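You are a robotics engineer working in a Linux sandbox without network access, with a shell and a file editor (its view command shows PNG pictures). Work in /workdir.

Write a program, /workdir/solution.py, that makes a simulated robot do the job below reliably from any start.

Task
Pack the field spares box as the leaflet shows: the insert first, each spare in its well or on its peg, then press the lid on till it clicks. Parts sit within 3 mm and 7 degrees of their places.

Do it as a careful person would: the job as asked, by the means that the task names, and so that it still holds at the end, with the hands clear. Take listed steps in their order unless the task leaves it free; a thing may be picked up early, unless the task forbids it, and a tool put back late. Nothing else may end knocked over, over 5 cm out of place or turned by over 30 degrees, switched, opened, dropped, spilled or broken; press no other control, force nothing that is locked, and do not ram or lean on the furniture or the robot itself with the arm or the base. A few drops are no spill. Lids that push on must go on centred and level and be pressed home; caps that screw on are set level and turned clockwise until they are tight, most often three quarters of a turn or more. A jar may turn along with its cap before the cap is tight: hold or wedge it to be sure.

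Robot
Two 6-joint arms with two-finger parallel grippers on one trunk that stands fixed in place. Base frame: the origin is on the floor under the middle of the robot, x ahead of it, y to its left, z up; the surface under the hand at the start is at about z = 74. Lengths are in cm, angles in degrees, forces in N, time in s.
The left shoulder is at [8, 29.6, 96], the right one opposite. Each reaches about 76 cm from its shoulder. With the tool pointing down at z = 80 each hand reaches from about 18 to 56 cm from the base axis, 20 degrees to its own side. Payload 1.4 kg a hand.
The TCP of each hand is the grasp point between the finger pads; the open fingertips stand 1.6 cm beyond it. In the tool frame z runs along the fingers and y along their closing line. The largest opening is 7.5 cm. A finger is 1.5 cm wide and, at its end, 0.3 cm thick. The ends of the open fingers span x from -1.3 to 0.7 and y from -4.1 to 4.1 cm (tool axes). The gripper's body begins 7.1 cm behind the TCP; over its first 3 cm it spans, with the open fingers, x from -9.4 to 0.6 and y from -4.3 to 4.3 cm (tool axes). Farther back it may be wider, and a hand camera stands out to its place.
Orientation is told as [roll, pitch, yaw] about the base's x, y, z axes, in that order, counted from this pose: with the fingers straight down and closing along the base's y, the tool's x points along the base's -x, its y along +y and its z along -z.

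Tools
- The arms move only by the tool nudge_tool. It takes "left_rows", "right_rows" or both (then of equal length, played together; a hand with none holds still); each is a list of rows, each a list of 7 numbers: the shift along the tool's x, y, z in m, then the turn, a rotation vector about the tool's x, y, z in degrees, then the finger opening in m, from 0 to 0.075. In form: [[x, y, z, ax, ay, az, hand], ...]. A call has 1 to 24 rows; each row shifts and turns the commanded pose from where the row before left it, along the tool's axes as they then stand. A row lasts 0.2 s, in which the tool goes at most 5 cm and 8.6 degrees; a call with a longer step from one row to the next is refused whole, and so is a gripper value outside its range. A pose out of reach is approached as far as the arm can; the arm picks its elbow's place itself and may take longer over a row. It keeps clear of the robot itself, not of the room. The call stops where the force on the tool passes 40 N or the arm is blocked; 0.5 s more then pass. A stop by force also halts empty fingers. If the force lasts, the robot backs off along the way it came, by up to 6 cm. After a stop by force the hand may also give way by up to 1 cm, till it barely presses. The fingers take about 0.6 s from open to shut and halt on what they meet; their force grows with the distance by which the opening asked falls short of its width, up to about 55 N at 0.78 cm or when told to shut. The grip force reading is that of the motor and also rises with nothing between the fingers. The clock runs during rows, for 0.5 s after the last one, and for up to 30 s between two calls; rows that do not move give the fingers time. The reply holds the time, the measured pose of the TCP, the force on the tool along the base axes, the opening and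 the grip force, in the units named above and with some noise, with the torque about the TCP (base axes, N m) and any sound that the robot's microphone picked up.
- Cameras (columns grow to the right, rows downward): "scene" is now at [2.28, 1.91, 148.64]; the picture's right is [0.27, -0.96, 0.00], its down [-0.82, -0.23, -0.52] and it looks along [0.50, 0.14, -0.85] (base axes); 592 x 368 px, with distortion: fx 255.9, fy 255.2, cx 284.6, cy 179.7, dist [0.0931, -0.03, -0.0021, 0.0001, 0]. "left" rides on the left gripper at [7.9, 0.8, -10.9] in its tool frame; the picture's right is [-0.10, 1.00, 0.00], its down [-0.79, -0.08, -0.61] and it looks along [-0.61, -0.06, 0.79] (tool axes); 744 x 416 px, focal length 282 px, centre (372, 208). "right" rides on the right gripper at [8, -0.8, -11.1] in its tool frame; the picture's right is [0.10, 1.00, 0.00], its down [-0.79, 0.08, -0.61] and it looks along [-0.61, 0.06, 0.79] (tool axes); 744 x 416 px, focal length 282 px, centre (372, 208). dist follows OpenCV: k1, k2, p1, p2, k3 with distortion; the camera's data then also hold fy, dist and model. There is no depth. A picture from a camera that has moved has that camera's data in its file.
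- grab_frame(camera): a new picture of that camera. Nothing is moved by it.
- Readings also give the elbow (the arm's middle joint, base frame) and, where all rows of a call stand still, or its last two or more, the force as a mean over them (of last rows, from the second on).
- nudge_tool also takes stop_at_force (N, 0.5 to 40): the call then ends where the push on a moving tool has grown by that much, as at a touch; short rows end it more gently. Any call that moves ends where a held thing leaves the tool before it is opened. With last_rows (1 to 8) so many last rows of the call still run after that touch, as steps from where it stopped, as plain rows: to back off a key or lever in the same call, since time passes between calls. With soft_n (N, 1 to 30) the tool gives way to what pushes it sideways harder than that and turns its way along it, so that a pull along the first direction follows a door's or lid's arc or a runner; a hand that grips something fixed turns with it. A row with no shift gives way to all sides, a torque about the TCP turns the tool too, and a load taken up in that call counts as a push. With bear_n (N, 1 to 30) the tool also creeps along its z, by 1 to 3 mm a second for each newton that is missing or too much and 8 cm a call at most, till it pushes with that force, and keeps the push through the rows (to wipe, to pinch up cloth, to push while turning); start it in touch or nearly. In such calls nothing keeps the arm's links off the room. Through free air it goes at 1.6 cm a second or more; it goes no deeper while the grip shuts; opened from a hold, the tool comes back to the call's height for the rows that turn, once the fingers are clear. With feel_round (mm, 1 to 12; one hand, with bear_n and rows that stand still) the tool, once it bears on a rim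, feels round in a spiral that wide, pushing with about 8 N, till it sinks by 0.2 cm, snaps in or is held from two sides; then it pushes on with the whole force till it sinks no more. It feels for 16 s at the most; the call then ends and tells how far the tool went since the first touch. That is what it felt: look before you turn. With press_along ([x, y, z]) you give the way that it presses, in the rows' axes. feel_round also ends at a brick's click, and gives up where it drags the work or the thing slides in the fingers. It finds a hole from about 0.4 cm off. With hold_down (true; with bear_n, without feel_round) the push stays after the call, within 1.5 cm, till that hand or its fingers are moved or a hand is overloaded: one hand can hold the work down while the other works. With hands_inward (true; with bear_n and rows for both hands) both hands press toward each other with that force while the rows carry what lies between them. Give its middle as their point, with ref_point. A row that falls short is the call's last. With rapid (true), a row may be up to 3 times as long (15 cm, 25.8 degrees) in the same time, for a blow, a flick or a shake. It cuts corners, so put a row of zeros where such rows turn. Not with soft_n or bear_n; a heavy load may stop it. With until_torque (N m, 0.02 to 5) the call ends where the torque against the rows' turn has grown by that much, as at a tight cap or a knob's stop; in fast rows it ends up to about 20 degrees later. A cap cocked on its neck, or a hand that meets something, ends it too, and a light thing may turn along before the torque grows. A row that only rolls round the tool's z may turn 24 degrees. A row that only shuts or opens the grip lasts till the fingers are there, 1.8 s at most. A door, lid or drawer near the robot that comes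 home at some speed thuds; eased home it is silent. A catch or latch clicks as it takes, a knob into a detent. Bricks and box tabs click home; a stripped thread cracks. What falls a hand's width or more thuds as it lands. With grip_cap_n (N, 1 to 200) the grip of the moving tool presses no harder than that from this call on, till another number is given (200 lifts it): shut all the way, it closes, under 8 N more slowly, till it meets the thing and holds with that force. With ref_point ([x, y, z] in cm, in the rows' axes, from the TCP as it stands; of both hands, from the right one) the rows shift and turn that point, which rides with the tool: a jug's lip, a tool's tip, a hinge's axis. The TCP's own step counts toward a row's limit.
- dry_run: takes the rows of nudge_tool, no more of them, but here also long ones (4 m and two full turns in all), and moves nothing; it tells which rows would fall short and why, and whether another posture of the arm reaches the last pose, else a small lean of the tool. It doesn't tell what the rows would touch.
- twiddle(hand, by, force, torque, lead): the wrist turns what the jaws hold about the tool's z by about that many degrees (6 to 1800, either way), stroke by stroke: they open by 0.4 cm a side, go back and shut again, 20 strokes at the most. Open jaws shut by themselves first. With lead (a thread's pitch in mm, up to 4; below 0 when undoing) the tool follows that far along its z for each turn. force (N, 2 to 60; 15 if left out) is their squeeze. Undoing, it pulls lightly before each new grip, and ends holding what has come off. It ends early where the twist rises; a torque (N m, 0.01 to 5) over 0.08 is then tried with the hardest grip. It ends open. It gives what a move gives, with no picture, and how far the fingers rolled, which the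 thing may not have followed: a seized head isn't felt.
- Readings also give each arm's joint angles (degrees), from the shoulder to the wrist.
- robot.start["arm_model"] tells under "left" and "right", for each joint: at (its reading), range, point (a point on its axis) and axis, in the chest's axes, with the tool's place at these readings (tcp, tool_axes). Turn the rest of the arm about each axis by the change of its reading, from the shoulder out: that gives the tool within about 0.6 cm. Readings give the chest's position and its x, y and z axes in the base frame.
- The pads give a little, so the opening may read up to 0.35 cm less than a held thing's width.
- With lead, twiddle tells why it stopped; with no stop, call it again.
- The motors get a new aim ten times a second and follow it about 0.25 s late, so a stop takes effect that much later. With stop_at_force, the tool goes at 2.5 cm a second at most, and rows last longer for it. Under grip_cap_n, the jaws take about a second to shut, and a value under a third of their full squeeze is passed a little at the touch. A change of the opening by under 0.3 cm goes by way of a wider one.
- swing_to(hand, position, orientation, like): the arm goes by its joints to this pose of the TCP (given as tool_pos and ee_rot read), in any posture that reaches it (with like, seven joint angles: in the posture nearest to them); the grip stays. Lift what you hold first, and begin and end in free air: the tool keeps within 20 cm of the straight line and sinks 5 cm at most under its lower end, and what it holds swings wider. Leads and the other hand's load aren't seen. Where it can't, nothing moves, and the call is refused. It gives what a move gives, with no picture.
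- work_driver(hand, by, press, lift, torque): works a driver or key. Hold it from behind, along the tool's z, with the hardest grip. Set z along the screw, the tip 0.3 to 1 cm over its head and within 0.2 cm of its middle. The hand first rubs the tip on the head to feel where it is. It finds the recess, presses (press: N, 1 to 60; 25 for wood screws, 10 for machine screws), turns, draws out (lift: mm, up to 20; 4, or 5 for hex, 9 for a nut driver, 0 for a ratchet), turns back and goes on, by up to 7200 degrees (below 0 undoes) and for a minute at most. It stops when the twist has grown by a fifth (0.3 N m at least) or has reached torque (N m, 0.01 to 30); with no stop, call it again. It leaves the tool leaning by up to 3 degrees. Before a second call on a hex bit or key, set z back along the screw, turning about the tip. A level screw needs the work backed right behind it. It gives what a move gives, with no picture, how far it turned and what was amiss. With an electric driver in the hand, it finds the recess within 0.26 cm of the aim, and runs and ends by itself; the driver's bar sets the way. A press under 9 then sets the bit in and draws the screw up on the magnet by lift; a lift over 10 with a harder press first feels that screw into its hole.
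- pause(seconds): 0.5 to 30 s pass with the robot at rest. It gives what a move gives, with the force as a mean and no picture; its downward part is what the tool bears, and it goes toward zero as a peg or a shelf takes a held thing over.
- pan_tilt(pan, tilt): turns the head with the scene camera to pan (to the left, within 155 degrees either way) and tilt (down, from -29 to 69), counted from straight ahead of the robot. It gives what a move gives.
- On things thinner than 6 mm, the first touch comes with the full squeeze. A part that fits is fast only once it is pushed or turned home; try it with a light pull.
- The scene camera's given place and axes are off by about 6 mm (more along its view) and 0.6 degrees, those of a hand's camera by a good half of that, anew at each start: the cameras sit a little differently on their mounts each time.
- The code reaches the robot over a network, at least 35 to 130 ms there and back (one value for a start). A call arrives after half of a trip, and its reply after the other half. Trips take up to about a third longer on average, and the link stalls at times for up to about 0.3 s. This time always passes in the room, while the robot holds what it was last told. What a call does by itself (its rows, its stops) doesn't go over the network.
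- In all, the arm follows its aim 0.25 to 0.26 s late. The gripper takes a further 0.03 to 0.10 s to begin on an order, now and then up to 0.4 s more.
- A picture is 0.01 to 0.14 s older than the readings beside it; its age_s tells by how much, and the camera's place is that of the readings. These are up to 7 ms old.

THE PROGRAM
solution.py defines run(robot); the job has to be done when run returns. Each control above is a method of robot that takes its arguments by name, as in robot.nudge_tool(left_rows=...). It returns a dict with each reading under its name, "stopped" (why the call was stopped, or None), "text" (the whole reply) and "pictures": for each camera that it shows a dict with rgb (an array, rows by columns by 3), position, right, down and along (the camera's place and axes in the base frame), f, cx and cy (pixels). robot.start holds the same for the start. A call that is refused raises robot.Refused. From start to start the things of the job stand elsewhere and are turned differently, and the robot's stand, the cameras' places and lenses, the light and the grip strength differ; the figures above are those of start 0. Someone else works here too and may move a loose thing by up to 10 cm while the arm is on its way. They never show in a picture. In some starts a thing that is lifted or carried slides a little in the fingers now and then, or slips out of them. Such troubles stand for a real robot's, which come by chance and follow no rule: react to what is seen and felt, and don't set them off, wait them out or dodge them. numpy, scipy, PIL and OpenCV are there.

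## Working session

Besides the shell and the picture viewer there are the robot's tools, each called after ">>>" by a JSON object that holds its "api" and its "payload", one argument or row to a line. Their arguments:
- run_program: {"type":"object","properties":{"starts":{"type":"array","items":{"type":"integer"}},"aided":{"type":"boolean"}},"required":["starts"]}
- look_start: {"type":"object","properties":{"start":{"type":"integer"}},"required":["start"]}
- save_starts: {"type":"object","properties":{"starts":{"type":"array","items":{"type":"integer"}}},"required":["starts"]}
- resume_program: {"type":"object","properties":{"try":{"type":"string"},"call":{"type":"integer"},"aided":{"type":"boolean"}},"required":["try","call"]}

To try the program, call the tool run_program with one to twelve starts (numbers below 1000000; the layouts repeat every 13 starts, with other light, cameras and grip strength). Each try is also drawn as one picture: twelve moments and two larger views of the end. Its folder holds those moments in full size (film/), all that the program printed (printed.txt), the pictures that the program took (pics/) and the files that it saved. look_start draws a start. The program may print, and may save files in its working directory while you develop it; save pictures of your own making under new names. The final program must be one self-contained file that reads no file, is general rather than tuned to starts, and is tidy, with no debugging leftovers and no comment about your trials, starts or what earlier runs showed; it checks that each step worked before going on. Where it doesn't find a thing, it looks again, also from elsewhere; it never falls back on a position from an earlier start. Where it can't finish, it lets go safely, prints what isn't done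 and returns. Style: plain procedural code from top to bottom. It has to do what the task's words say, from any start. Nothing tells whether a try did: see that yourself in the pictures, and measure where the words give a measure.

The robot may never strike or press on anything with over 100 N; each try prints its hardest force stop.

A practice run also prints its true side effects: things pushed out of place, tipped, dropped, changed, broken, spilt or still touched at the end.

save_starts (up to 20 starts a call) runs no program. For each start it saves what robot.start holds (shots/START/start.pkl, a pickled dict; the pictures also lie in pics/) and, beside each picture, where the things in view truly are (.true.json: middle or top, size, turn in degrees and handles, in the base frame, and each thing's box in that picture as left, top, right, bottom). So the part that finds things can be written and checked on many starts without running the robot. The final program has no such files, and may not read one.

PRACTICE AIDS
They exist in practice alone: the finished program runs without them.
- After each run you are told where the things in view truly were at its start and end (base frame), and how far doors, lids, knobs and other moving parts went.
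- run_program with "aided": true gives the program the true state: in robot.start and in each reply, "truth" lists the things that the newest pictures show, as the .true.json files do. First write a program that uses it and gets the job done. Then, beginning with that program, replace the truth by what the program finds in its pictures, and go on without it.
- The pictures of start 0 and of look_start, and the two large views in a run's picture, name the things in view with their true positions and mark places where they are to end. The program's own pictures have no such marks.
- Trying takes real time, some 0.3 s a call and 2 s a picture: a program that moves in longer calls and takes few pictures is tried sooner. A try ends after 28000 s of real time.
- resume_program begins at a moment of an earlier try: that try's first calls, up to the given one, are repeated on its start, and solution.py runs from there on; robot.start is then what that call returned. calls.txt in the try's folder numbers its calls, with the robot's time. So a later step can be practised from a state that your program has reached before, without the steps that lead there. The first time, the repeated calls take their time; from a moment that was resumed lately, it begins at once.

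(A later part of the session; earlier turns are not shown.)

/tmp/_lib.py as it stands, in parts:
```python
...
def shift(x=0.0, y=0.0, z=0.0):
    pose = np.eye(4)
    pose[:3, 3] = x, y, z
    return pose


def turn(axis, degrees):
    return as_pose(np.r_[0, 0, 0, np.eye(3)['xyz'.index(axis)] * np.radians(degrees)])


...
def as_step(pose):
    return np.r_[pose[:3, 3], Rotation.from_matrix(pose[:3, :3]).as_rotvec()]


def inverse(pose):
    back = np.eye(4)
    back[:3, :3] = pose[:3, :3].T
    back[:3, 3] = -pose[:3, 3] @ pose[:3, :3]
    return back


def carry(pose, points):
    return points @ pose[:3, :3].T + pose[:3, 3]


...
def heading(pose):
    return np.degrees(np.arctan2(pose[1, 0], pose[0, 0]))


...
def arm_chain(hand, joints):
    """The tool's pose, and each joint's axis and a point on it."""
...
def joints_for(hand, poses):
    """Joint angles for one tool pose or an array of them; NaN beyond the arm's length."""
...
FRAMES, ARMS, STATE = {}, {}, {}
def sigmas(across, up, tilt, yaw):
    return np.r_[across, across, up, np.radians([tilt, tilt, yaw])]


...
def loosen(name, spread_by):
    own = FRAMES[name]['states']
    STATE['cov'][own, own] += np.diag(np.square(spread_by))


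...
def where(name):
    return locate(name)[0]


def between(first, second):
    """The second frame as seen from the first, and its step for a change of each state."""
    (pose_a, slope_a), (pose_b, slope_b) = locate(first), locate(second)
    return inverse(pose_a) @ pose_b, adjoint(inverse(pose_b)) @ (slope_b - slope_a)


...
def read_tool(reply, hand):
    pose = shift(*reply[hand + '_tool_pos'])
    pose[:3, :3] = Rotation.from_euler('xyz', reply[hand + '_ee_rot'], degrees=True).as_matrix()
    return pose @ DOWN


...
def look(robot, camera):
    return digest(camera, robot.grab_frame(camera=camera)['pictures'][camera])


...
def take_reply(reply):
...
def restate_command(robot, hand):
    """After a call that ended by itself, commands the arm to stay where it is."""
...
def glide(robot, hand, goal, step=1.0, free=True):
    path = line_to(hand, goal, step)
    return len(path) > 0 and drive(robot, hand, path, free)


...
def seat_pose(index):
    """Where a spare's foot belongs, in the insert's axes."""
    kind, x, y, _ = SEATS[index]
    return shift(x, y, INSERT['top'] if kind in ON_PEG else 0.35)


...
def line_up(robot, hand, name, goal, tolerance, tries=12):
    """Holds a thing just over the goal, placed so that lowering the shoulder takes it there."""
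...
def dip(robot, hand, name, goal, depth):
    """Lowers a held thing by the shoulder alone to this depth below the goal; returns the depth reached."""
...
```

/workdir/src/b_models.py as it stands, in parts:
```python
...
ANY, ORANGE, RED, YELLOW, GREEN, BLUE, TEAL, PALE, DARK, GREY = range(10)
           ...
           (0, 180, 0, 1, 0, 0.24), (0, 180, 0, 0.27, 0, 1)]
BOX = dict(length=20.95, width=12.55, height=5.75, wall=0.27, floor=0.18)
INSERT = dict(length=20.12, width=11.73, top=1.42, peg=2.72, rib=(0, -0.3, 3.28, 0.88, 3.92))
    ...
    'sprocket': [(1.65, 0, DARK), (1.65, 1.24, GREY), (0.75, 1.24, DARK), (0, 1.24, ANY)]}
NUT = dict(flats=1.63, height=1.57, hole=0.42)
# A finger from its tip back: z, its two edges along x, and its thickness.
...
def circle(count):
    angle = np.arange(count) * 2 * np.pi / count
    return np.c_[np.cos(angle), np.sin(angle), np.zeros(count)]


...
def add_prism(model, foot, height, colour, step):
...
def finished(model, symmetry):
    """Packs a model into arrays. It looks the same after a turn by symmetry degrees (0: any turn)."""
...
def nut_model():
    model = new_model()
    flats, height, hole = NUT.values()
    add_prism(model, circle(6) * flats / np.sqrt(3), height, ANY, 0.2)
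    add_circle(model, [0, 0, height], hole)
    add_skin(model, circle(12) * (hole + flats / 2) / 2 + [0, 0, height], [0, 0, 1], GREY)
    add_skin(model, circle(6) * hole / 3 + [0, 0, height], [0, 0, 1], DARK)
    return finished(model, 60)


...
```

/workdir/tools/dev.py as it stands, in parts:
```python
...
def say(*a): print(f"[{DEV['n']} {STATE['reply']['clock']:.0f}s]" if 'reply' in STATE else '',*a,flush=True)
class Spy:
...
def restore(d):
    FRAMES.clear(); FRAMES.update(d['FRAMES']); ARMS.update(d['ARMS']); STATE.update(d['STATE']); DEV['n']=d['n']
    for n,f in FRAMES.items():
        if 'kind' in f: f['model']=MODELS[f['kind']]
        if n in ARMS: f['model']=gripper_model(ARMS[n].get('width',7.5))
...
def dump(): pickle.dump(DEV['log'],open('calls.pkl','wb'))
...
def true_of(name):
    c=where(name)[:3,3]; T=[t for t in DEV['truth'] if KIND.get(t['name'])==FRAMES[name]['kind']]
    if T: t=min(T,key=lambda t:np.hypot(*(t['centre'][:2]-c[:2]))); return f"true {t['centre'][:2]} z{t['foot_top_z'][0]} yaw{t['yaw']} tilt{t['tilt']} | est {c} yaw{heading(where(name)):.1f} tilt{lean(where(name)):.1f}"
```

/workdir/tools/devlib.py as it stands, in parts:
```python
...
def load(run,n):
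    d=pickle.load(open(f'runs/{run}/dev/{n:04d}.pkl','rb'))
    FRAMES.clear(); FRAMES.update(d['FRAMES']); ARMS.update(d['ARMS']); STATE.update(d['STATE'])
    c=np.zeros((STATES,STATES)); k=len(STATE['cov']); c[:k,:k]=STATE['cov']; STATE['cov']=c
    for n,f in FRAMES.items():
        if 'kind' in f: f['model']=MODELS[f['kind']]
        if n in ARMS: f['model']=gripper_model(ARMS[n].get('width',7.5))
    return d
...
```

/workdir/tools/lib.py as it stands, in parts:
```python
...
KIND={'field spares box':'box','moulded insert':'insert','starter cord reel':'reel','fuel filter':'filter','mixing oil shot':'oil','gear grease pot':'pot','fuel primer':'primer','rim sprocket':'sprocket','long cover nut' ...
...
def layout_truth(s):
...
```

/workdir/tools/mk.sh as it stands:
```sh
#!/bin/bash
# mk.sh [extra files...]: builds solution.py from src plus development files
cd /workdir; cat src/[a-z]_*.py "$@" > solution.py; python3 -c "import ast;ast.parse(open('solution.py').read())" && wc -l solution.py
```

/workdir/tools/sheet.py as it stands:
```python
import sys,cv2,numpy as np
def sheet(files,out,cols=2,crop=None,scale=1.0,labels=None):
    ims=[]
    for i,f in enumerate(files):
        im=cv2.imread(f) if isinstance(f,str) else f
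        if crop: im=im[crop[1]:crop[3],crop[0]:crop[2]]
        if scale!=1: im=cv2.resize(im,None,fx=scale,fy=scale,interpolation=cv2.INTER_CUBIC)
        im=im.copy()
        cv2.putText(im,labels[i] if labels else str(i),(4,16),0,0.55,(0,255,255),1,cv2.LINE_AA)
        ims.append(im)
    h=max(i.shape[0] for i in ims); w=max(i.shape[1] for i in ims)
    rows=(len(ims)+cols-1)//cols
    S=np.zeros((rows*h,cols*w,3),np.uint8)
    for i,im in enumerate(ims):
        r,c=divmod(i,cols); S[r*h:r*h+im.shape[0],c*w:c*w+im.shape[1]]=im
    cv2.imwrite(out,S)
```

View /workdir/view/a.png

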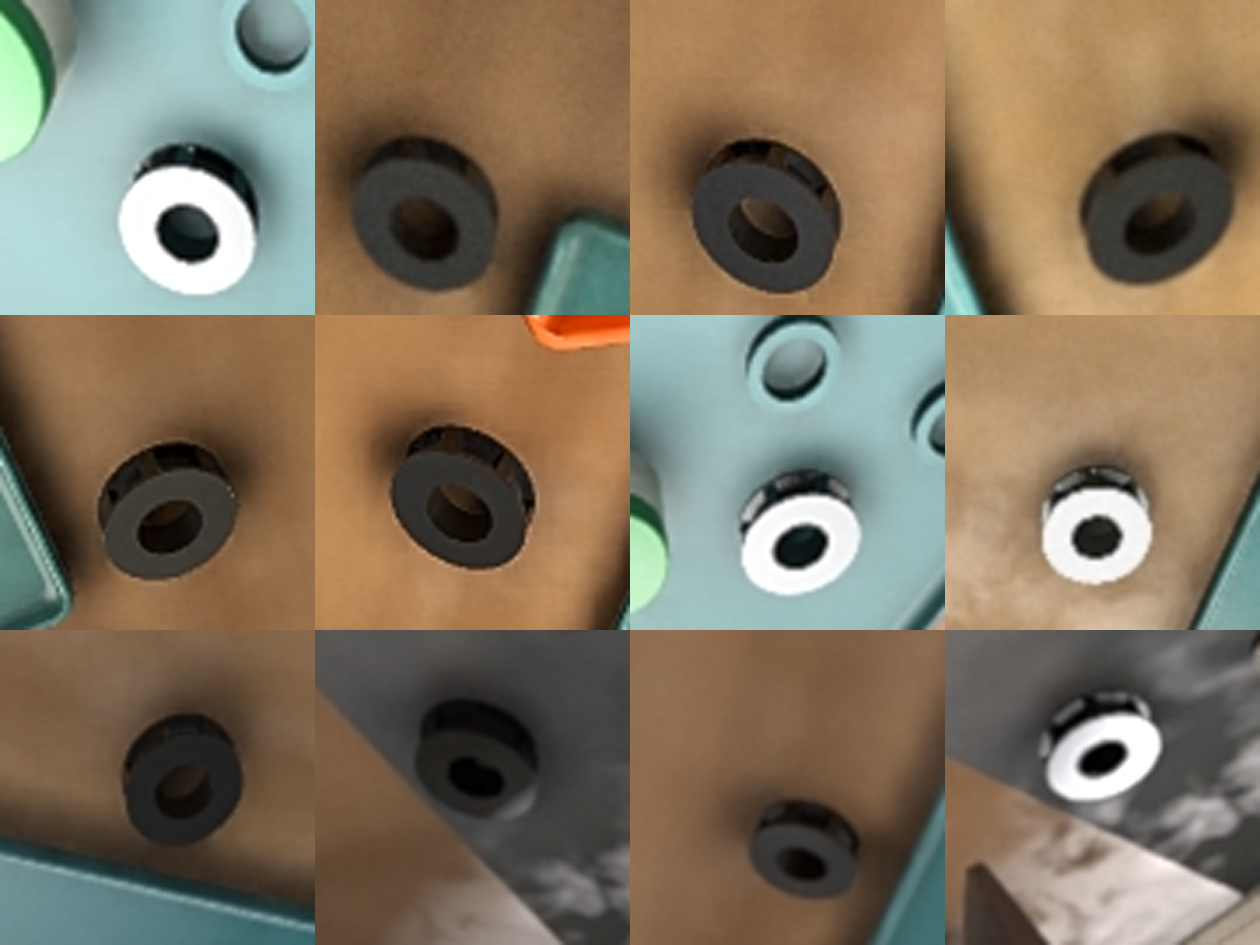

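```bash
cd /workdir; sed -n '/===== pot/,/DIP oil/p' runs/011_start4/printed.txt | grep "  line \|after look" | cut -c1-130; sed -n '/===== filter 1/,/DIP filter/p' runs/011_start4/printed.txt | grep "  line \|after look" | cut -c1-130 | head -30
```

```text
[75 118s]    line 0 [-6.04 -1.05] h 0.79 [ 0.27  0.17 -0.21] lag [ 0.31  1.37  0.22 -0.82  0.11  0.69]
[76 119s]    line 1 [3.87 0.07] h 0.57 [ 0.07 -0.02 -0.07] lag [-0.78  1.25 -1.7   0.49 -0.19 -0.3 ]
[77 120s]    line 2 [-2.15  0.35] h 0.32 [0.98 0.42 0.07] lag [ 0.63  0.04 -0.14  0.63 -0.01 -0.52]
[78 121s]    line 3 [ 1.62 -1.  ] h 0.49 [ 0.37  0.15 -0.15] lag [ 0.44 -0.06 -1.66  0.59 -0.08 -0.42]
[79 122s]    line 4 [ 1.74 -0.72] h 0.50 [ 0.32  0.12 -0.11] lag [-0.9   0.01  0.23  0.64 -0.08 -0.39]
[80 123s]    line 5 [-1.16  0.02] h 0.32 [ 0.82  0.28 -0.13] lag [-0.93 -0.06 -0.06  0.62 -0.15 -0.34]
[81 124s]    line 6 [-0.55 -0.49] h 0.39 [ 0.7   0.3  -0.12] lag [-0.27 -0.03 -1.72  0.51 -0.   -0.45]
[82 124s]    line 7 [1.3  0.66] h 0.45 [0.45 0.16 0.03] lag [-0.8  -0.05 -1.54  0.61 -0.12 -0.35]
[83 125s]    line 8 [1.14 0.53] h 0.47 [0.48 0.26 0.07] lag [ 0.65 -0.07  0.27  0.48  0.01 -0.4 ]
[84 126s]    line 9 [-1.12 -0.33] h 0.36 [ 0.81  0.39 -0.14] lag [ 0.53 -0.03 -0.01  0.64 -0.08 -0.41]
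[85 127s]    line 10 [-1.24 -0.31] h 0.36 [ 0.78  0.29 -0.06] lag [-0.94  0.09 -1.89  0.74 -0.12 -0.56]
[86 128s]    line 11 [ 1.04 -0.07] h 0.48 [ 0.46  0.16 -0.07] lag [-0.91 -0.09 -1.53  0.45 -0.08 -0.32]
[88 129s]   after look [ 1.62 -0.95  0.  ] False
[88 129s]    line 0 [ 1.62 -0.95] h 0.49 [ 0.34  0.17 -0.25] lag [-0.38  0.08  0.11  0.71  0.01 -0.44]
[89 130s]    line 1 [-0.2   0.56] h 0.33 [ 0.83  0.26 -0.04] lag [-0.88 -0.15  0.1   0.6  -0.18 -0.44]
[90 131s]    line 2 [-0.35  0.15] h 0.33 [ 0.85  0.4  -0.07] lag [ 0.66 -0.1  -1.57  0.49  0.04 -0.35]
[91 132s]    line 3 [-0.23 -0.22] h 0.34 [ 0.76  0.37 -0.12] lag [ 0.6   0.03 -1.69  0.68 -0.06 -0.43]
[92 133s]    line 4 [-0.17  0.06] h 0.35 [ 0.84  0.38 -0.15] lag [-0.9  -0.12 -0.64  0.43 -0.12 -0.34]
[93 133s]   after look [-0.59 -0.03  0.  ] True
[93 133s]    line 0 [-0.59 -0.03] h 0.42 [ 0.7   0.35 -0.36] lag [-0.9   0.07 -0.76  0.53 -0.11 -0.4 ]
[94 134s]    line 1 [-0.83 -0.05] h 0.38 [ 0.75  0.41 -0.42] lag [-0.13 -0.08 -1.82  0.59 -0.06 -0.33]
[95 135s]    line 2 [ 0.42 -0.54] h 0.43 [ 0.6   0.28 -0.45] lag [-0.26 -0.05 -1.7   0.62 -0.11 -0.52]
[96 136s]    line 3 [0.46 0.75] h 0.41 [ 0.63  0.27 -0.3 ] lag [-0.76 -0.05  0.15  0.6  -0.11 -0.32]
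[97 137s]    line 4 [-0.25 -0.08] h 0.41 [ 0.71  0.28 -0.35] lag [ 0.58  0.02  0.12  0.6  -0.07 -0.55]
[98 138s]    line 5 [-0.5  -1.45] h 0.40 [ 0.68  0.29 -0.64] lag [-0.36 -0.02 -1.8   0.63 -0.05 -0.37]
[99 138s]    line 6 [ 0.09 -0.33] h 0.39 [ 0.75  0.29 -0.45] lag [-0.87 -0.16 -0.68  0.5  -0.1  -0.41]
[100 139s]    line 7 [0.27 0.01] h 0.39 [ 0.64  0.28 -0.29] lag [-0.82  0.06 -0.95  0.75 -0.03 -0.47]
[101 140s]    line 8 [ 0.12 -0.11] h 0.39 [ 0.72  0.28 -0.43] lag [-0.17 -0.1   0.25  0.47 -0.12 -0.33]
[102 140s]   after look [-0.08 -0.83  0.  ] True
[126 180s]    line 0 [-5.47  1.4 ] h 1.21 [-0.17  0.02  0.21] lag [-0.76  1.56 -1.87 -0.97 -1.29  1.08]
[127 181s]    line 1 [-0.07  0.81] h 0.52 [-0.38  0.69  0.39] lag [ 0.67  1.55 -1.77  0.4  -0.13 -0.61]
[128 182s]    line 2 [ 0.4  -0.84] h 0.57 [-0.37  0.5   0.25] lag [ 0.57  0.07 -0.77  0.62  0.03 -0.4 ]
[129 183s]    line 3 [-0.16 -0.31] h 0.47 [-0.39  0.71  0.18] lag [-0.92 -0.08  0.15  0.55 -0.12 -0.23]
[130 184s]    line 4 [-0.22  0.53] h 0.46 [-0.41  0.72  0.4 ] lag [-0.82  0.02 -0.84  0.52 -0.04 -0.41]
[131 185s]    line 5 [1.2  0.06] h 0.60 [-0.33  0.44  0.33] lag [ 0.62  0.04 -1.49  0.46 -0.01 -0.3 ]
[132 186s]    line 6 [1.63 0.25] h 0.60 [-0.3   0.38  0.42] lag [-0.08  0.    0.41  0.58 -0.05 -0.39]
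[133 186s]    line 7 [-1.63  0.12] h 0.38 [-0.58  0.93  0.31] lag [ 0.64  0.    0.09  0.52 -0.01 -0.24]
[134 187s]    line 8 [-2.02  0.4 ] h 0.38 [-0.54  0.89  0.39] lag [-0.08  0.13 -2.07  0.66 -0.07 -0.39]
[135 188s]    line 9 [ 0.03 -0.07] h 0.51 [-0.46  0.61  0.37] lag [ 0.65 -0.08 -1.85  0.4  -0.01 -0.34]
[136 188s]   after look [-0.56  0.28  0.  ] True
[136 188s]    line 0 [-0.56  0.28] h 0.52 [-0.46  0.63  0.13] lag [ 0.7   0.09 -2.12  0.6  -0.02 -0.15]
[137 190s]    line 1 [ 0.32 -0.29] h 0.53 [-0.42  0.61  0.15] lag [ 0.59 -0.11 -1.71  0.41 -0.07 -0.45]
[138 191s]    line 2 [0.26 0.02] h 0.49 [-0.46  0.61  0.18] lag [-0.82  0.    0.11  0.63 -0.02 -0.29]
[139 191s]    line 3 [-0.71 -0.69] h 0.44 [-0.49  0.85  0.1 ] lag [-0.26 -0.03  0.12  0.39 -0.11 -0.41]
[140 192s]    line 4 [ 0.62 -0.15] h 0.58 [-0.43  0.58  0.17] lag [-0.81  0.05 -1.55  0.46 -0.   -0.28]
[141 193s]    line 5 [2.03 0.36] h 0.62 [-0.36  0.29  0.24] lag [ 0.01  0.04  0.33  0.72  0.01 -0.28]
[142 194s]    line 6 [ 0.12 -0.02] h 0.51 [-0.45  0.6   0.17] lag [ 0.57  0.04  0.31  0.54 -0.09 -0.35]
[143 194s]   after look [-0.57  0.3   0.  ] True
[143 194s]    line 0 [-0.57  0.3 ] h 0.52 [-0.52  0.66  0.05] lag [ 0.64  0.12  0.17  0.57 -0.07 -0.27]
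[144 196s]    line 1 [-0.4  -0.23] h 0.51 [-0.51  0.69  0.08] lag [ 0.53 -0.05 -1.61  0.45 -0.07 -0.46]
[145 196s]    line 2 [-0.01  0.51] h 0.51 [-0.52  0.68  0.2 ] lag [-0.74 -0.04 -1.58  0.5  -0.04 -0.33]
[146 197s]    line 3 [-0.1   0.71] h 0.52 [-0.51  0.64  0.28] lag [ 0.65  0.07 -0.7   0.57 -0.05 -0.38]
[147 198s]    line 4 [-0.    0.43] h 0.52 [-0.51  0.65  0.17] lag [ 0.69 -0.02 -0.59  0.52 -0.05 -0.26]
[148 199s]    line 5 [-0.03 -0.84] h 0.51 [-0.5   0.65  0.09] lag [ 0.55  0.   -0.65  0.54 -0.04 -0.44]
[149 200s]    line 6 [-0.1  -0.36] h 0.51 [-0.42  0.71 -0.  ] lag [-0.86  0.01 -0.62  0.51 -0.16 -0.23]
[150 201s]    line 7 [ 0.02 -0.02] h 0.51 [-0.43  0.7   0.11] lag [-0.84  0.   -0.62  0.52 -0.03 -0.38]
[151 201s]   after look [-0.37  0.16  0.  ] True
[215 290s]    line 0 [-5.21 -0.08] h 1.06 [-0.14 -0.11 -0.44] lag [-1.12  1.41 -1.96 -1.16 -0.27 -1.08]
[216 291s]    line 1 [1.04 1.12] h 0.56 [-0.28 -0.24 -0.42] lag [-0.88  1.59 -1.96  0.91 -0.23  0.03]
[217 292s]    line 2 [-0.15  1.15] h 0.47 [-0.31 -0.41 -0.41] lag [ 0.58 -0.02  0.05  0.91 -0.14 -0.12]
[218 293s]    line 3 [ 0.02 -1.91] h 0.44 [-0.35 -0.42 -0.68] lag [ 0.26 -0.14 -0.98  0.81 -0.23 -0.31]
[219 294s]    line 4 [ 0.26 -1.15] h 0.47 [-0.36 -0.43 -0.71] lag [-1.06 -0.12 -0.84  0.72 -0.2   0.  ]
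[220 295s]    line 5 [ 0.29 -0.05] h 0.45 [-0.35 -0.43 -0.49] lag [-1.04 -0.14 -0.95  0.84 -0.21 -0.2 ]
[221 296s]    line 6 [ 0.19 -1.24] h 0.45 [-0.34 -0.39 -0.7 ] lag [-0.53 -0.01 -0.01  0.91 -0.21 -0.09]
[222 296s]    line 7 [-0.75 -0.01] h 0.42 [-0.44 -0.48 -0.58] lag [-1.05 -0.06 -1.14  0.79 -0.24 -0.09]
[223 297s]    line 8 [-0.76 -0.9 ] h 0.42 [-0.46 -0.51 -0.68] lag [-0.49 -0.11 -2.12  0.77 -0.21 -0.17]
[224 298s]    line 9 [-0.8   0.89] h 0.44 [-0.46 -0.52 -0.38] lag [-0.93 -0.13 -2.13  0.69 -0.21 -0.19]
[225 299s]    line 10 [0.14 0.98] h 0.48 [-0.29 -0.39 -0.43] lag [ 0.49 -0.07 -2.2   0.94 -0.13 -0.02]
[226 300s]    line 11 [0.3  0.65] h 0.48 [-0.35 -0.4  -0.4 ] lag [ 0.52 -0.18  0.17  0.71 -0.26 -0.24]
[228 301s]   after look [-0.58 -0.32  0.  ] False
[228 301s]    line 0 [-0.58 -0.32] h 0.46 [-0.29 -0.45 -0.49] lag [ 0.45 -0.03  0.04  0.86 -0.22 -0.2 ]
[229 302s]    line 1 [1.46 0.46] h 0.58 [-0.1  -0.22 -0.44] lag [-0.87 -0.17 -1.85  0.75 -0.19 -0.05]
[230 303s]    line 2 [-0.68  0.32] h 0.44 [-0.33 -0.46 -0.39] lag [ 0.58 -0.05 -0.04  0.87 -0.26 -0.24]
[231 304s]    line 3 [-0.93 -0.58] h 0.42 [-0.37 -0.51 -0.61] lag [ 0.5  -0.07 -2.13  0.81 -0.2  -0.04]
[232 305s]    line 4 [ 0.09 -0.72] h 0.47 [-0.21 -0.4  -0.61] lag [-0.96 -0.1  -2.14  0.87 -0.14 -0.11]
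[233 306s]    line 5 [ 0.41 -0.32] h 0.49 [-0.26 -0.29 -0.61] lag [-1.04 -0.11 -1.02  0.84 -0.32 -0.13]
[234 306s]    line 6 [-0.45 -0.09] h 0.45 [-0.34 -0.48 -0.59] lag [-1.01 -0.11  0.01  0.67 -0.16 -0.11]
[235 307s]    line 7 [ 0.09 -0.65] h 0.48 [-0.21 -0.4  -0.63] lag [-0.29 -0.05 -2.22  0.91 -0.14 -0.14]
[236 308s]    line 8 [0.2 0.6] h 0.51 [-0.2  -0.38 -0.41] lag [-0.93 -0.13 -0.96  0.71 -0.22 -0.19]
[237 309s]    line 9 [-0.46  0.41] h 0.46 [-0.27 -0.39 -0.52] lag [ 0.56 -0.02 -0.24  0.99 -0.24 -0.06]
[238 310s]    line 10 [ 2.8  -1.27] h 0.71 [ 0.06  0.06 -0.62] lag [ 0.38 -0.13 -1.57  0.68 -0.21 -0.26]
[239 311s]    line 11 [ 3.51 -0.57] h 0.68 [ 0.06  0.14 -0.57] lag [-1.03  1.55  0.4   0.92 -0.25 -0.1 ]
[241 312s]   after look [-0.56 -0.3   0.  ] False
[241 312s]    line 0 [-0.56 -0.3 ] h 0.34 [-0.39 -0.55 -0.51] lag [-1.   -0.26  0.36  0.7  -0.23 -0.09]
[242 313s]    line 1 [-0.53  0.38] h 0.37 [-0.4  -0.55 -0.46] lag [-0.88 -0.1  -1.76  0.73 -0.22 -0.09]
[243 314s]    line 2 [-0.36  0.47] h 0.35 [-0.24 -0.57 -0.38] lag [ 0.55 -0.08 -1.89  0.9  -0.07 -0.14]
[244 314s]    line 3 [-0.25  0.34] h 0.36 [-0.26 -0.57 -0.38] lag [ 0.56 -0.13 -1.85  0.75 -0.23 -0.17]
```

```bash
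cd /workdir; python3 - <<'E'
import re
p='src/b_models.py'; s=open(p).read()
s=s.replace("wall=0.27, floor=0.18)","wall=0.27, floor=0.4)")
s=s.replace("NUT = dict(flats=1.63, height=1.57, hole=0.42)","NUT = dict(flats=1.65, height=1.6, hole=0.45)")
s=s.replace("add_prism(model, circle(6) * flats / np.sqrt(3), height, ANY, 0.2)","add_prism(model, carry(turn('z', 22.5), circle(8)) * flats / 2 / np.cos(np.pi / 8), height, ANY, 0.2)")
s=s.replace("return finished(model, 60)","return finished(model, 45)")
open(p,'w').write(s)
E
cat > ex9.py <<'E'
def feel(robot,hand,width,force):
    along=(where(hand)[:3,:3].T@[0,0,-1.]).tolist()
    r=robot.nudge_tool(**{hand+'_rows':[[0,0,0,0,0,0,ARMS[hand]['opening']/100]]*2},bear_n=force,feel_round=width,press_along=along)
    take_reply(r); say('FEEL',r['stopped'],[l for l in r['text'].split('\n') if not l.startswith(('left','right','chest','head','clock'))],r[hand+'_wrist_force'])
    restate_command(robot,hand)
def job(robot):
    restore(pickle.load(open('/workdir/runs/011_start4/cp_254_hover.pkl','rb'))); hand='left'; name='filter 1'
    rel=seat_pose(4)@turn('z',heading(between('insert',name)[0])); mouth=lambda: where('insert')@shift(z=1.07)@rel
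    look(robot,hand)
    for k,(dx,dy) in enumerate([(.15,0),(0,.15),(-.15,0),(0,-.15),(.2,.2),(-.2,-.2)]):
        ok=line_up(robot,hand,name,shift(dx,dy)@mouth(),.06,6); 
        d=dip(robot,hand,name,mouth(),.25); off=as_step(inverse(mouth())@where(name)); say('DIP',dx,dy,f'{d:.2f}',(where(name)-mouth())[:3,3]*10,STATE['reply'][hand+'_wrist_force'])
        feel(robot,hand,3,8); say('after',(where(name)-mouth())[:3,3]*10,np.degrees(as_step(inverse(mouth())@where(name))[3:]))
        FRAMES['insert']['parent']='box'; loosen('box',sigmas(.15,0,0,.5)); look(robot,hand); say('   seen',(where(name)-mouth())[:3,3]*10,true_of(name),true_of('box'))
        glide(robot,hand,shift(z=mouth()[2,3]+1.2-where(name)[2,3])@where(hand),.5,free=False); loosen('box',sigmas(.15,0,0,.5)); look(robot,hand)
def run(robot):
    try: job(Spy(robot))
    finally: dump()
E
tools/mk.sh tools/dev.py ex9.py; sed -n '250,256p' runs/011_start4/calls.txt | cut -c1-200
```

```text
1226 solution.py
250 319.7 s nudge_tool
251 320.6 s nudge_tool
252 321.4 s nudge_tool
253 322.3 s nudge_tool
254 322.4 s grab_frame
255 324.6 s nudge_tool
256 324.7 s grab_frame
```

>>> {"api": "resume_program", "payload": {
  "try": "011_start4",
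  "call": 254,
  "aided": true
}}

```text
start 4: the program ran to its end; ended at 487 s after 64 calls; force stops 0; side effects: spares filter0 is still touched; picture: runs/012_start4/film.png
truly, at the start (base frame, cm): field spares box middle [41.2, 28.8, 76.9], turned -161.0 degrees; moulded insert middle [50.7, 55.2, 76.4], turned -91.0 degrees; starter cord reel middle [66.1, 30.6, 75.5], turned 57.0 degrees; fuel filter middle [46.3, 14.8, 75.8], turned -87.0 degrees; fuel filter middle [69.6, -10.5, 75.8], turned 174.0 degrees; mixing oil shot middle [39.0, 11.2, 76.0], turned -148.0 degrees; gear grease pot middle [60.3, 18.4, 75.6], turned 160.0 degrees; fuel primer middle [71.0, 2.1, 75.5], turned 83.0 degrees; rim sprocket middle [54.0, -12.8, 74.6], turned -5.0 degrees; long cover nut middle [33.9, 4.0, 74.8], turned 94.0 degrees; long cover nut middle [40.0, 2.0, 74.8], turned 40.0 degrees; spares box lid middle [64.6, 55.0, 75.7], turned -91.0 degrees
truly, at the end (base frame, cm): field spares box middle [41.1, 28.9, 76.9], turned -160.0 degrees; moulded insert middle [41.0, 29.0, 76.4], turned -160.0 degrees; starter cord reel middle [48.5, 28.9, 76.2], turned 33.0 degrees; fuel filter middle [46.9, 34.7, 78.9], turned -144.0 degrees; fuel filter middle [69.6, -10.5, 75.8], turned 174.0 degrees; mixing oil shot middle [43.8, 26.4, 76.7], turned -24.0 degrees; gear grease pot middle [35.2, 24.0, 76.3], turned 64.0 degrees; fuel primer middle [71.0, 2.1, 75.5], turned 83.0 degrees; rim sprocket middle [54.0, -12.8, 74.6], turned -5.0 degrees; long cover nut middle [33.9, 4.0, 74.8], turned 94.0 degrees; long cover nut middle [40.0, 2.0, 74.8], turned 40.0 degrees; spares box lid middle [64.6, 55.0, 75.7], turned -91.0 degrees; lid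 tray middle [57.7, 55.1, 74.6], turned -91.0 degrees; picking tray middle [54.5, 2.5, 74.6], turned -90.0 degrees; field spares leaflet middle [83.0, 28.0, 87.3], turned -90.0 degrees; orange t-shirt middle [53.1, 77.4, 77.6], its own corners (two of the hem, then the upper outer ends) [[45.3, 82.0, 74.6], [62.2, 82.7, 74.7], [58.3, 78.7, 74.6], [50.5, 76.8, 74.5]], the middle of its top edge [61.9, 74.0, 75.7], 18% lying open
5] [-0.58  2.53 -0.16]
[294 429s] look left box:79/1 fil:79/0
[294 429s]    seen [ 0.09 -1.39 -0.72] true [47.4, 34.6] z75.9 yaw-145.0 tilt2 | est [47.36 34.66 75.76] yaw-146.5 tilt2.5 true [41.0, 28.9] z74.0 yaw-160.0 tilt0 | est [40.99 28.92 74.03] yaw-160.6 tilt0.1
[296 431s] look left box:89/1 ins:67/2 fil:69/0
[296 431s]    line 0 [-13.67  -2.94] h 1.08 [-1.1   1.58 -0.15] lag [ 0.01 -1.73 -1.46  1.61 -0.49 -0.21]
[297 433s]    line 1 [-2.69  0.51] h 0.14 [-1.48  1.2   0.35] lag [-0.73  1.42 -1.32  0.52 -0.57 -0.16]
[298 434s]    line 2 [ 0.87 -0.34] h 0.43 [-0.98  1.74  0.2 ] lag [ 0.83 -2.09 -1.13  0.62 -0.41 -0.07]
[299 435s]    line 3 [0.62 0.07] h 0.54 [-0.99  1.81  0.24] lag [-0.74 -0.19  0.96  0.41 -0.55 -0.17]
[300 436s]    line 4 [-2.13  0.66] h 0.32 [-1.33  1.44  0.34] lag [ 0.08 -0.32  0.49  0.6  -0.56 -0.26]
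[301 436s]    line 5 [ 1.33 -1.63] h 0.61 [-0.92  1.98  0.1 ] lag [ 0.62 -0.26 -0.93  0.56 -0.48 -0.22]
[303 439s] DIP 0.2 0.2 0.32 [-0.98  2.59 -3.22] [-2.3, -0.5, 1.9]
[304 457s] FEEL None ['the left tool went since the first touch: [0.02, -0.01, -0.01]'] [-1.4, -0.9, 9.6]
[305 458s] after [  0.67   3.52 -12.25] [-1.65  5.52 -0.17]
[306 458s] look left box:89/1 fil:78/0
[306 458s]    seen [  0.12   0.87 -12.35] true [47.3, 34.8] z74.7 yaw-145.0 tilt5 | est [47.39 34.99 74.6 ] yaw-146.7 tilt5.7 true [41.1, 28.9] z74.0 yaw-160.0 tilt0 | est [41.02 29.03 74.03] yaw-160.5 tilt0.1
[308 460s] look left box:89/1 fil:69/0
[308 460s]    line 0 [-8.58  3.38] h 1.07 [-2.4   4.51 -0.66] lag [-0.15 -2.04 -1.18  1.32 -0.46 -0.19]
[309 462s]    line 1 [-4.14  0.91] h 0.23 [-0.38 -0.56  0.2 ] lag [-0.67  1.52 -1.6   2.12 -1.93 -1.23]
[310 463s]    line 2 [-0.5  -1.46] h 0.57 [ 0.48 -0.53  0.08] lag [ 0.78 -0.29 -1.16 -0.06  0.2  -0.11]
[311 464s]    line 3 [ 0.4  -1.16] h 0.60 [ 0.52 -0.4   0.08] lag [-0.88 -0.33 -1.19  0.51 -0.53 -0.18]
[312 464s]    line 4 [0.15 0.03] h 0.62 [ 0.47 -0.42  0.19] lag [-0.85 -0.29  0.72  0.41 -0.51 -0.16]
[313 466s] DIP -0.2 -0.2 0.11 [-2.56 -1.53 -1.12] [-2.7, -0.1, 3.8]
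[314 484s] FEEL None ['the left tool went since the first touch: [0.0, 0.0, -0.02]'] [-1.7, 0.1, 8.6]
[315 485s] after [ 0.14 -0.52 -1.2 ] [-0.11  4.06  0.24]
[316 485s] look left box:89/2 fil:68/0
[316 485s]    seen [-0.57 -1.75 -0.99] true [47.3, 34.6] z75.9 yaw-144.0 tilt2 | est [47.33 34.77 75.74] yaw-145.9 tilt4.0 true [41.1, 28.9] z74.0 yaw-160.0 tilt0 | est [41.05 29.05 74.03] yaw-160.4 tilt0.1
[318 487s] look left box:89/1 ins:67/1 fil:69/0
```

```bash
cd /workdir; grep -v "  line " runs/012_start4/printed.txt | cut -c1-230
```

```text
[255 322s] look left box:89/2 fil:78/0
[257 326s] DIP 0.15 0 0.04 [ 1.39  0.11 -0.43] [-2.0, 0.3, 2.4]
[258 343s] FEEL None ['the left tool went since the first touch: [-0.02, -0.01, -0.07]'] [-2.2, 0.5, 10.2]
[259 344s] after [ 4.01  2.3  -1.01] [-0.26  4.71  0.63]
[260 344s] look left box:89/2 fil:78/0
[260 344s]    seen [ 3.2   0.75 -1.1 ] true [47.7, 34.7] z75.8 yaw-145.0 tilt5 | est [47.72 34.84 75.73] yaw-146.2 tilt4.6 true [41.1, 28.8] z74.0 yaw-161.0 tilt0 | est [41.   28.94 74.03] yaw-160.9 tilt0.1
[262 346s] look left box:89/0 fil:79/0
[269 354s] DIP 0 0.15 0.15 [-1.42  1.67 -1.49] [-1.3, -0.2, 2.8]
[270 372s] FEEL None ['the left tool went since the first touch: [0.0, 0.0, -0.01]'] [-2.8, 1.0, 7.5]
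[271 373s] after [ -0.01   2.29 -12.69] [-0.53  2.37  0.05]
[272 373s] look left box:89/2 fil:77/0
[272 373s]    seen [ -0.75   1.15 -12.47] true [47.3, 34.8] z74.7 yaw-145.0 tilt2 | est [47.35 34.86 74.59] yaw-146.6 tilt2.3 true [41.1, 28.8] z74.0 yaw-161.0 tilt0 | est [41.02 28.91 74.03] yaw-160.9 tilt0.1
[274 375s] look left box:87/1 fil:79/0
[281 383s] DIP -0.15 0 0.12 [-1.84  0.71 -1.25] [-1.1, -1.2, 0.6]
[282 401s] FEEL None ['the left tool went since the first touch: [0.02, 0.0, -0.01]'] [-0.4, -0.4, 8.1]
[283 402s] after [ -0.11   1.9  -12.33] [-1.69  4.82 -0.47]
[284 402s] look left box:89/1 fil:68/0
[284 402s]    seen [ -0.17   0.34 -12.49] true [47.3, 34.8] z74.7 yaw-146.0 tilt5 | est [47.3  34.92 74.59] yaw-146.9 tilt5.0 true [41.0, 28.9] z74.0 yaw-160.0 tilt0 | est [40.97 29.   74.03] yaw-160.5 tilt0.1
[286 404s] look left box:99/0 fil:79/0
[291 410s] DIP 0 -0.15 0.08 [-0.89 -1.87 -0.81] [-1.8, 0.0, 2.6]
[292 428s] FEEL None ['the left tool went since the first touch: [0.0, 0.01, -0.01]'] [-0.6, 1.5, 8.7]
[293 429s] after [ 0.93 -1.06 -0.85] [-0.58  2.53 -0.16]
[294 429s] look left box:79/1 fil:79/0
[294 429s]    seen [ 0.09 -1.39 -0.72] true [47.4, 34.6] z75.9 yaw-145.0 tilt2 | est [47.36 34.66 75.76] yaw-146.5 tilt2.5 true [41.0, 28.9] z74.0 yaw-160.0 tilt0 | est [40.99 28.92 74.03] yaw-160.6 tilt0.1
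[296 431s] look left box:89/1 ins:67/2 fil:69/0
[303 439s] DIP 0.2 0.2 0.32 [-0.98  2.59 -3.22] [-2.3, -0.5, 1.9]
[304 457s] FEEL None ['the left tool went since the first touch: [0.02, -0.01, -0.01]'] [-1.4, -0.9, 9.6]
[305 458s] after [  0.67   3.52 -12.25] [-1.65  5.52 -0.17]
[306 458s] look left box:89/1 fil:78/0
[306 458s]    seen [  0.12   0.87 -12.35] true [47.3, 34.8] z74.7 yaw-145.0 tilt5 | est [47.39 34.99 74.6 ] yaw-146.7 tilt5.7 true [41.1, 28.9] z74.0 yaw-160.0 tilt0 | est [41.02 29.03 74.03] yaw-160.5 tilt0.1
[308 460s] look left box:89/1 fil:69/0
[313 466s] DIP -0.2 -0.2 0.11 [-2.56 -1.53 -1.12] [-2.7, -0.1, 3.8]
[314 484s] FEEL None ['the left tool went since the first touch: [0.0, 0.0, -0.02]'] [-1.7, 0.1, 8.6]
[315 485s] after [ 0.14 -0.52 -1.2 ] [-0.11  4.06  0.24]
[316 485s] look left box:89/2 fil:68/0
[316 485s]    seen [-0.57 -1.75 -0.99] true [47.3, 34.6] z75.9 yaw-144.0 tilt2 | est [47.33 34.77 75.74] yaw-145.9 tilt4.0 true [41.1, 28.9] z74.0 yaw-160.0 tilt0 | est [41.05 29.05 74.03] yaw-160.4 tilt0.1
[318 487s] look left box:89/1 ins:67/1 fil:69/0
```

```bash
cd /workdir; export OMP_NUM_THREADS=1 OPENBLAS_NUM_THREADS=1; cat tools/plan_test.py; cat > /tmp/a.py <<'E'
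exec(open('/workdir/tools/lib.py').read())
import json,collections
names=collections.Counter()
for f in glob.glob('shots/*/pics/*.true.json'):
    for t in json.load(open(f))['things']: names[t['name']]+=1
print(dict(names))
for s in range(13):
    T=layout_truth(s); out=[]
    for t in T:
        k=KIND.get(t['name'],t['name']); c=np.array(t['centre'][:2]); r=min(np.hypot(*(c-[6,30])),np.hypot(*(c-[6,-30])))
        out.append(f"{k[:4]}({c[0]:.0f},{c[1]:.0f}"+(f",{t['yaw']:.0f}" if k in('box',) else '')+(f" R{r:.1f}" if r>63 else '')+(' T' if t['foot_top_z'][0]>74.2 and k not in('insert','lid') else '')+(' LYING' if t['tilt']>20 else '')+')')
    print(s,' '.join(out))
E
python3 /tmp/a.py
```

```text
exec(open('/workdir/tools/lib.py').read())
def setup(s):
    d=pickle.load(open(f'shots/{s}/start.pkl','rb')); begin_estimate(d)
    for h in SIDE: ARMS[h]['errors'][:]=0
    place_truth(layout_truth(s))
for s in map(int,sys.argv[1:]):
    setup(s); t0=time.time(); txt=str(len(things()))
    def show(n,p): return f" {n[:3]}:"+(f"{p['hand'][0]}{p['tilt']}/{p['cost']:.1f}" if p else 'NONE')
    tgt=where('box')@shift(z=BOX['floor']); p=plan_move('insert',where('insert'),tgt,True); txt+=show('insert',p); FRAMES['insert']['pose']=tgt
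    used=set()
    for i,(k,*_) in enumerate(SEATS):
        n=[n for n in things() if FRAMES[n]['kind']==k and n not in used][0]; used.add(n); tgt=where('insert')@seat_pose(i)
        p=plan_move(n,where(n),tgt,True); txt+=show(n,p)
        if not p or p['cost']>5:
            st=shift(29,-2,74); a=plan_move(n,where(n),st,False); b=plan_move(n,st,tgt,True); txt+='('+show('',a)+show('',b)+')'
        FRAMES[n]['pose']=tgt
    p=plan_move('lid',where('lid'),where('box')@shift(z=5.2),True); txt+=show('lid',p)
    print(s,f'{time.time()-t0:.0f}s',txt,flush=True)
{'field spares box': 39, 'moulded insert': 39, 'starter cord reel': 36, 'fuel filter': 78, 'mixing oil shot': 39, 'gear grease pot': 39, 'fuel primer': 39, 'rim sprocket': 39, 'long cover nut': 78, 'spares box lid': 39, 'picking tray': 33, 'lid tray': 27, 'orange t-shirt': 3}
0 box(53,18,85) inse(51,46) reel(68,21) filt(38,20) filt(52,-13 T) oil(58,-6 T) pot(70,-4 R69.0) prim(42,-18) spro(40,-10) nut(40,11) nut(43,-22) lid(64,46) lid (58,46) pick(54,-8)
1 box(54,15,177) inse(51,44) reel(46,26) filt(39,26) filt(42,-15) oil(53,-23) pot(63,-10 T) prim(54,-9 T) spro(41,2) nut(34,-5) nut(71,3 R70.1) lid(65,44) lid (58,44) pick(54,-8)
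2 box(52,20,-94) inse(49,45) reel(65,23) filt(38,18) filt(42,19) oil(44,-22) pot(39,-10) prim(42,25) spro(69,10 R65.9) nut(55,-20) nut(70,-12 R66.3) lid(63,46) pick(54,-8) lid (56,45)
3 box(44,17,37) inse(50,45) reel(35,-12) filt(55,-22) filt(57,-13 T) oil(46,-10 T) pot(68,12 R64.6) prim(67,-24) spro(39,-2) nut(49,-23) nut(48,-29) lid(64,44) pick(54,-8) lid (57,44)
4 box(41,29,-161) inse(51,55) reel(66,31) filt(46,15) filt(70,-10 R66.5) oil(39,11) pot(60,18) prim(71,2 R70.7) spro(54,-13) nut(34,4) nut(40,2) lid(65,55 R63.7) lid (58,55) pick(54,2)
5 box(39,17,32) inse(50,43) reel(50,-23) filt(54,12) filt(46,-11 T) oil(59,5) pot(33,2) prim(52,-8 T) spro(67,9 R64.7) nut(69,-18 R64.0) nut(44,-22) lid(64,42) lid (57,43) pick(54,-8)
6 box(58,22,1) inse(50,52) reel(46,-20) filt(60,32) filt(42,23) oil(38,19) pot(35,-8) prim(50,11) spro(39,1) nut(45,19) nut(42,12) lid(64,52) pick(54,-2) lid (57,52)
7 box(55,23,163) inse(50,46) reel(51,-0 T) filt(70,6 R68.8) filt(26,-16) oil(61,-15 T) pot(43,-26) prim(68,-3 R67.3) spro(36,-12) nut(44,7) nut(39,14) lid(64,46) pick(54,-8) lid (57,46)
8 box(53,9,-88) inse(50,35) reel(68,-33) filt(65,18) filt(36,-25) oil(47,-21 T) pot(67,1 R67.5) prim(38,7) spro(39,-16) nut(40,-7) nut(42,-3) lid(63,35) lid (56,35) pick(54,-18)
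9 box(50,14,4) inse(50,43) reel(55,0 T) filt(52,26) filt(70,-22 R64.3) oil(70,-3 R69.2) pot(49,-8 T) prim(46,-23 LYING) spro(24,-13) nut(38,4) nut(72,-8 R69.2) lid(64,42) lid (57,42) pick(54,-8)
10 box(38,10,176) inse(51,36) reel(51,-4) filt(41,-7) filt(64,9) oil(52,-35) pot(55,-19 T) prim(42,-32) spro(62,4) nut(56,18) nut(58,10) lid(65,36) pick(54,-18) lid (58,36)
11 box(41,14,102) inse(50,40) reel(48,-28) filt(70,3 R69.2) filt(58,17) oil(59,6) pot(53,-13 T) prim(72,-14 R67.4) spro(52,-7 T) nut(39,-21) nut(40,-14) lid(64,41) pick(54,-12) lid (57,40)
12 box(54,26,-89) inse(50,51) reel(67,13 R63.5) filt(43,28) filt(42,34) oil(51,-2 T) pot(59,6 T) prim(45,5 T) spro(71,-4 R69.8) nut(42,1) nut(37,16) lid(64,51) pick(54,-2) lid (57,51)
```

```bash
cd /workdir; export OMP_NUM_THREADS=1 OPENBLAS_NUM_THREADS=1; cat > /tmp/a.py <<'E'
exec(open('/workdir/tools/lib.py').read())
from scipy.optimize import least_squares
D=[]
for run in('011_start4','011_start12'):
    for n,k,kw,r,cmd in pickle.load(open(f'runs/{run}/calls.pkl','rb')):
        if 'left_tool_pos' in r:
            q=np.array(r['left_joint angles'])[[0,1,3,4,5,6]]; D.append((q,read_tool(r,'left'),run,r['chest position']))
print(r.keys()); print(r if 'left_tool_pos' in r else '')
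for run in('011_start4','011_start12'):
    R=np.array([as_step(inverse(arm_chain('left',q)[0])@T)*[1,1,1,57.3,57.3,57.3] for q,T,u,c in D if u==run]); print(run,R.mean(0).round(3),R.std(0).round(3))
    Q=np.array([joints_for('left',T)-q for q,T,u,c in D if u==run]); q3=np.array([q[2] for q,T,u,c in D if u==run])
    for lo,hi in((0,25),(25,35),(35,50),(50,80),(80,140)):
        m=(q3>lo)&(q3<=hi)
        if m.any(): print(lo,hi,m.sum(),Q[m].mean(0).round(3),Q[m].std(0).round(3))
    print(np.array([c for q,T,u,c in D if u==run]).std(0),np.array([c for q,T,u,c in D if u==run]).mean(0))
d=pickle.load(open('runs/011_start4/dev/0102.pkl','rb')); print({k:v for k,v in d['picture'].items() if k!='rgb'})
E
python3 /tmp/a.py
```

```text
dict_keys(['stopped', 'text', 'clock', 'left_tool_pos', 'left_ee_rot', 'left_wrist_force', 'left_moment', 'left_grip_width', 'left_gripper_force', 'left_joint angles', 'left_elbow', 'right_tool_pos', 'right_ee_rot', 'right_wrist_force', 'right_moment', 'right_grip_width', 'right_gripper_force', 'right_joint angles', 'right_elbow', "left joints allow a turn about the tool's z of", 'chest position', 'chest axes', 'head pan, tilt', 'truth'])
{'stopped': None, 'text': "clock: 174.8\nleft_tool_pos: [54.88, 26.33, 83.62]\nleft_ee_rot: [1.9, -3.1, 2.3]\nleft_wrist_force: [-1.3, -0.3, -1.8]\nleft_moment: [-0.04, -0.05, 0.01]\nleft_grip_width: 3.36\nleft_gripper_force: 56.8\nleft_joint angles: [4.4, 74.0, 0.0, 19.5, 83.7, 92.3, 6.7]\nleft_elbow: [33.31, 27.92, 103.31]\nright_tool_pos: [21.36, -47.91, 96.14]\nright_ee_rot: [1.5, -5.6, -26.0]\nright_wrist_force: [0.7, -1.5, -0.6]\nright_moment: [-0.02, -0.02, -0.03]\nright_grip_width: 7.5\nright_gripper_force: 0.0\nright_joint angles: [-47.9, -3.2, 0.0, 111.2, 67.3, 86.5, -21.8]\nright_elbow: [6.39, -30.39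, 122.41]\nleft joints allow a turn about the tool's z of: [130.0, -110.0]\nchest position: [-0.0, 0.01, 95.99]\nchest axes: [[1.0, 0.0, 0.0], [0.0, 1.0, 0.0], [0.0, 0.0, 1.0]]\nhead pan, tilt: [12.0, 56.1]", 'clock': 174.8, 'left_tool_pos': [54.88, 26.33, 83.62], 'left_ee_rot': [1.9, -3.1, 2.3], 'left_wrist_force': [-1.3, -0.3, -1.8], 'left_moment': [-0.04, -0.05, 0.01], 'left_grip_width': 3.36, 'left_gripper_force': 56.8, 'left_joint angles': [4.4, 74.0, 0.0, 19.5, 83.7, 92.3, 6.7], 'left_elbow': [33.31, 27.92, 103.31], 'right_tool_pos': [21.36, -47.91, 96.14], 'right_ee_rot': [1.5, -5.6, -26.0], 'right_wrist_force': [0.7, -1.5, -0.6], 'right_moment': [-0.02, -0.02, -0.03], 'right_grip_width': 7.5, 'right_gripper_force': 0.0, 'right_joint angles': [-47.9, -3.2, 0.0, 111.2, 67.3, 86.5, -21.8], 'right_elbow': [6.39, -30.39, 122.41], "left joints allow a turn about the tool's z of": [130.0, -110.0], 'chest position': [-0.0, 0.01, 95.99], 'chest axes': [[1.0, 0.0, 0.0], [0.0, 1.0, 0.0], [0.0, 0.0, 1.0]], 'head pan, tilt': [12.0, 56.1], 'truth': [{'name': 'field spares box', 'centre': [55.1, 6.6, 76.9], 'size': [21.0, 12.6, 5.8], 'yaw': -89.0, 'tilt': 0, 'foot_top_z': [74.0, 79.8]}, {'name': 'moulded insert', 'centre': [55.5, 26.2, 82.9], 'size': [20.1, 11.7, 4.0], 'yaw': -89.0, 'tilt': 2, 'foot_top_z': [80.6, 85.2]}, {'name': 'starter cord reel', 'centre': [67.2, 12.9, 75.5], 'size': [4.2, 4.2, 3.1], 'yaw': 113.0, 'tilt': 0, 'foot_top_z': [74.0, 77.1]}, {'name': 'fuel filter', 'centre': [42.6, 27.5, 75.8], 'size': [1.5, 1.5, 3.7], 'yaw': -111.0, 'tilt': 0, 'foot_top_z': [74.0, 77.7]}, {'name': 'fuel filter', 'centre': [42.5, 33.9, 75.8], 'size': [1.5, 1.5, 3.7], 'yaw': -152.0, 'tilt': 0, 'foot_top_z': [74.0, 77.7]}, {'name': 'mixing oil shot', 'centre': [51.7, -13.9, 76.4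], 'size': [2.6, 2.6, 4.0], 'yaw': 179.0, 'tilt': 0, 'foot_top_z': [74.4, 78.4]}, {'name': 'gear grease pot', 'centre': [59.2, -6.5, 76.0], 'size': [3.6, 3.6, 3.2], 'yaw': -125.0, 'tilt': 0, 'foot_top_z': [74.4, 77.6]}, {'name': 'fuel primer', 'centre': [45.8, -7.8, 75.9], 'size': [2.2, 2.2, 3.1], 'yaw': 177.0, 'tilt': 0, 'foot_top_z': [74.4, 77.5]}, {'name': 'rim sprocket', 'centre': [70.8, -4.1, 74.6], 'size': [3.3, 3.3, 1.3], 'yaw': 147.0, 'tilt': 0, 'foot_top_z': [74.0, 75.3]}, {'name': 'long cover nut', 'centre': [41.8, 1.0, 74.8], 'size': [1.9, 1.6, 1.6], 'yaw': -82.0, 'tilt': 0, 'foot_top_z': [74.0, 75.6]}, {'name': 'long cover nut', 'centre': [36.7, 16.5, 74.8], 'size': [1.9, 1.6, 1.6], 'yaw': 177.0, 'tilt': 0, 'foot_top_z': [74.0, 75.6]}, {'name': 'spares box lid', 'centre': [64.3, 51.1, 75.7], 'size': [21.0, 12.6, 2.7], 'yaw': -90.0, 'tilt': 0, 'foot_top_z': [74.4, 77.1]}, {'name': 'lid tray', 'centre': [57.4, 51.1, 74.6], 'size': [24.0, 29.0, 1.2], 'yaw': -90.0, 'tilt': 0, 'foot_top_z': [74.0, 75.2]}, {'name': 'field spares leaflet', 'centre': [83.0, 23.0, 87.3], 'size': [42.0, 19.3, 26.5], 'yaw': -90.0, 'tilt': 0, 'foot_top_z': [74.0, 100.5]}, {'name': 'picking tray', 'centre': [55.2, -14.9, 74.6], 'size': [22.0, 22.0, 1.2], 'yaw': -89.0, 'tilt': 0, 'foot_top_z': [74.0, 75.2]}]}
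011_start4 [ 0.   -0.    0.    0.    0.01 -0.  ] [0.03 0.03 0.02 0.05 0.05 0.05]
25 35 3 [ 0.02 -0.11  0.21 -0.04 -0.04  0.01] [0.01 0.18 0.3  0.19 0.05 0.02]
35 50 21 [ 0.01 -0.01  0.01 -0.01 -0.01  0.01] [0.04 0.08 0.14 0.11 0.04 0.05]
50 80 31 [-0.    0.01 -0.01  0.01  0.    0.01] [0.03 0.05 0.07 0.05 0.05 0.04]
80 140 274 [-0.    0.01 -0.   -0.01 -0.    0.  ] [0.04 0.05 0.06 0.06 0.04 0.05]
[0. 0. 0.] [-0.    0.02 96.02]
011_start12 [ 0.   -0.   -0.   -0.   -0.    0.01] [0.02 0.03 0.03 0.04 0.05 0.05]
0 25 3 [ 0.01  0.06 -0.2   0.14 -0.03  0.01] [0.04 0.14 0.26 0.14 0.06 0.04]
25 35 101 [ 0.    0.   -0.01  0.01 -0.   -0.01] [0.04 0.14 0.27 0.15 0.04 0.04]
35 50 23 [ 0.   -0.04  0.05 -0.03  0.   -0.01] [0.03 0.09 0.18 0.12 0.04 0.04]
80 140 13 [-0.02 -0.    0.04 -0.03  0.   -0.03] [0.03 0.03 0.06 0.04 0.04 0.04]
[0. 0. 0.] [ 0.    0.01 95.99]
{'position': array([40.81, 35.82, 84.93]), 'right': array([ 0.9 , -0.43, -0.01]), 'down': array([-0.15, -0.33,  0.93]), 'along': array([-0.4 , -0.84, -0.36]), 'f': 281.9, 'cx': 372.0, 'cy': 208.0, 'age_s': 0.031}
```

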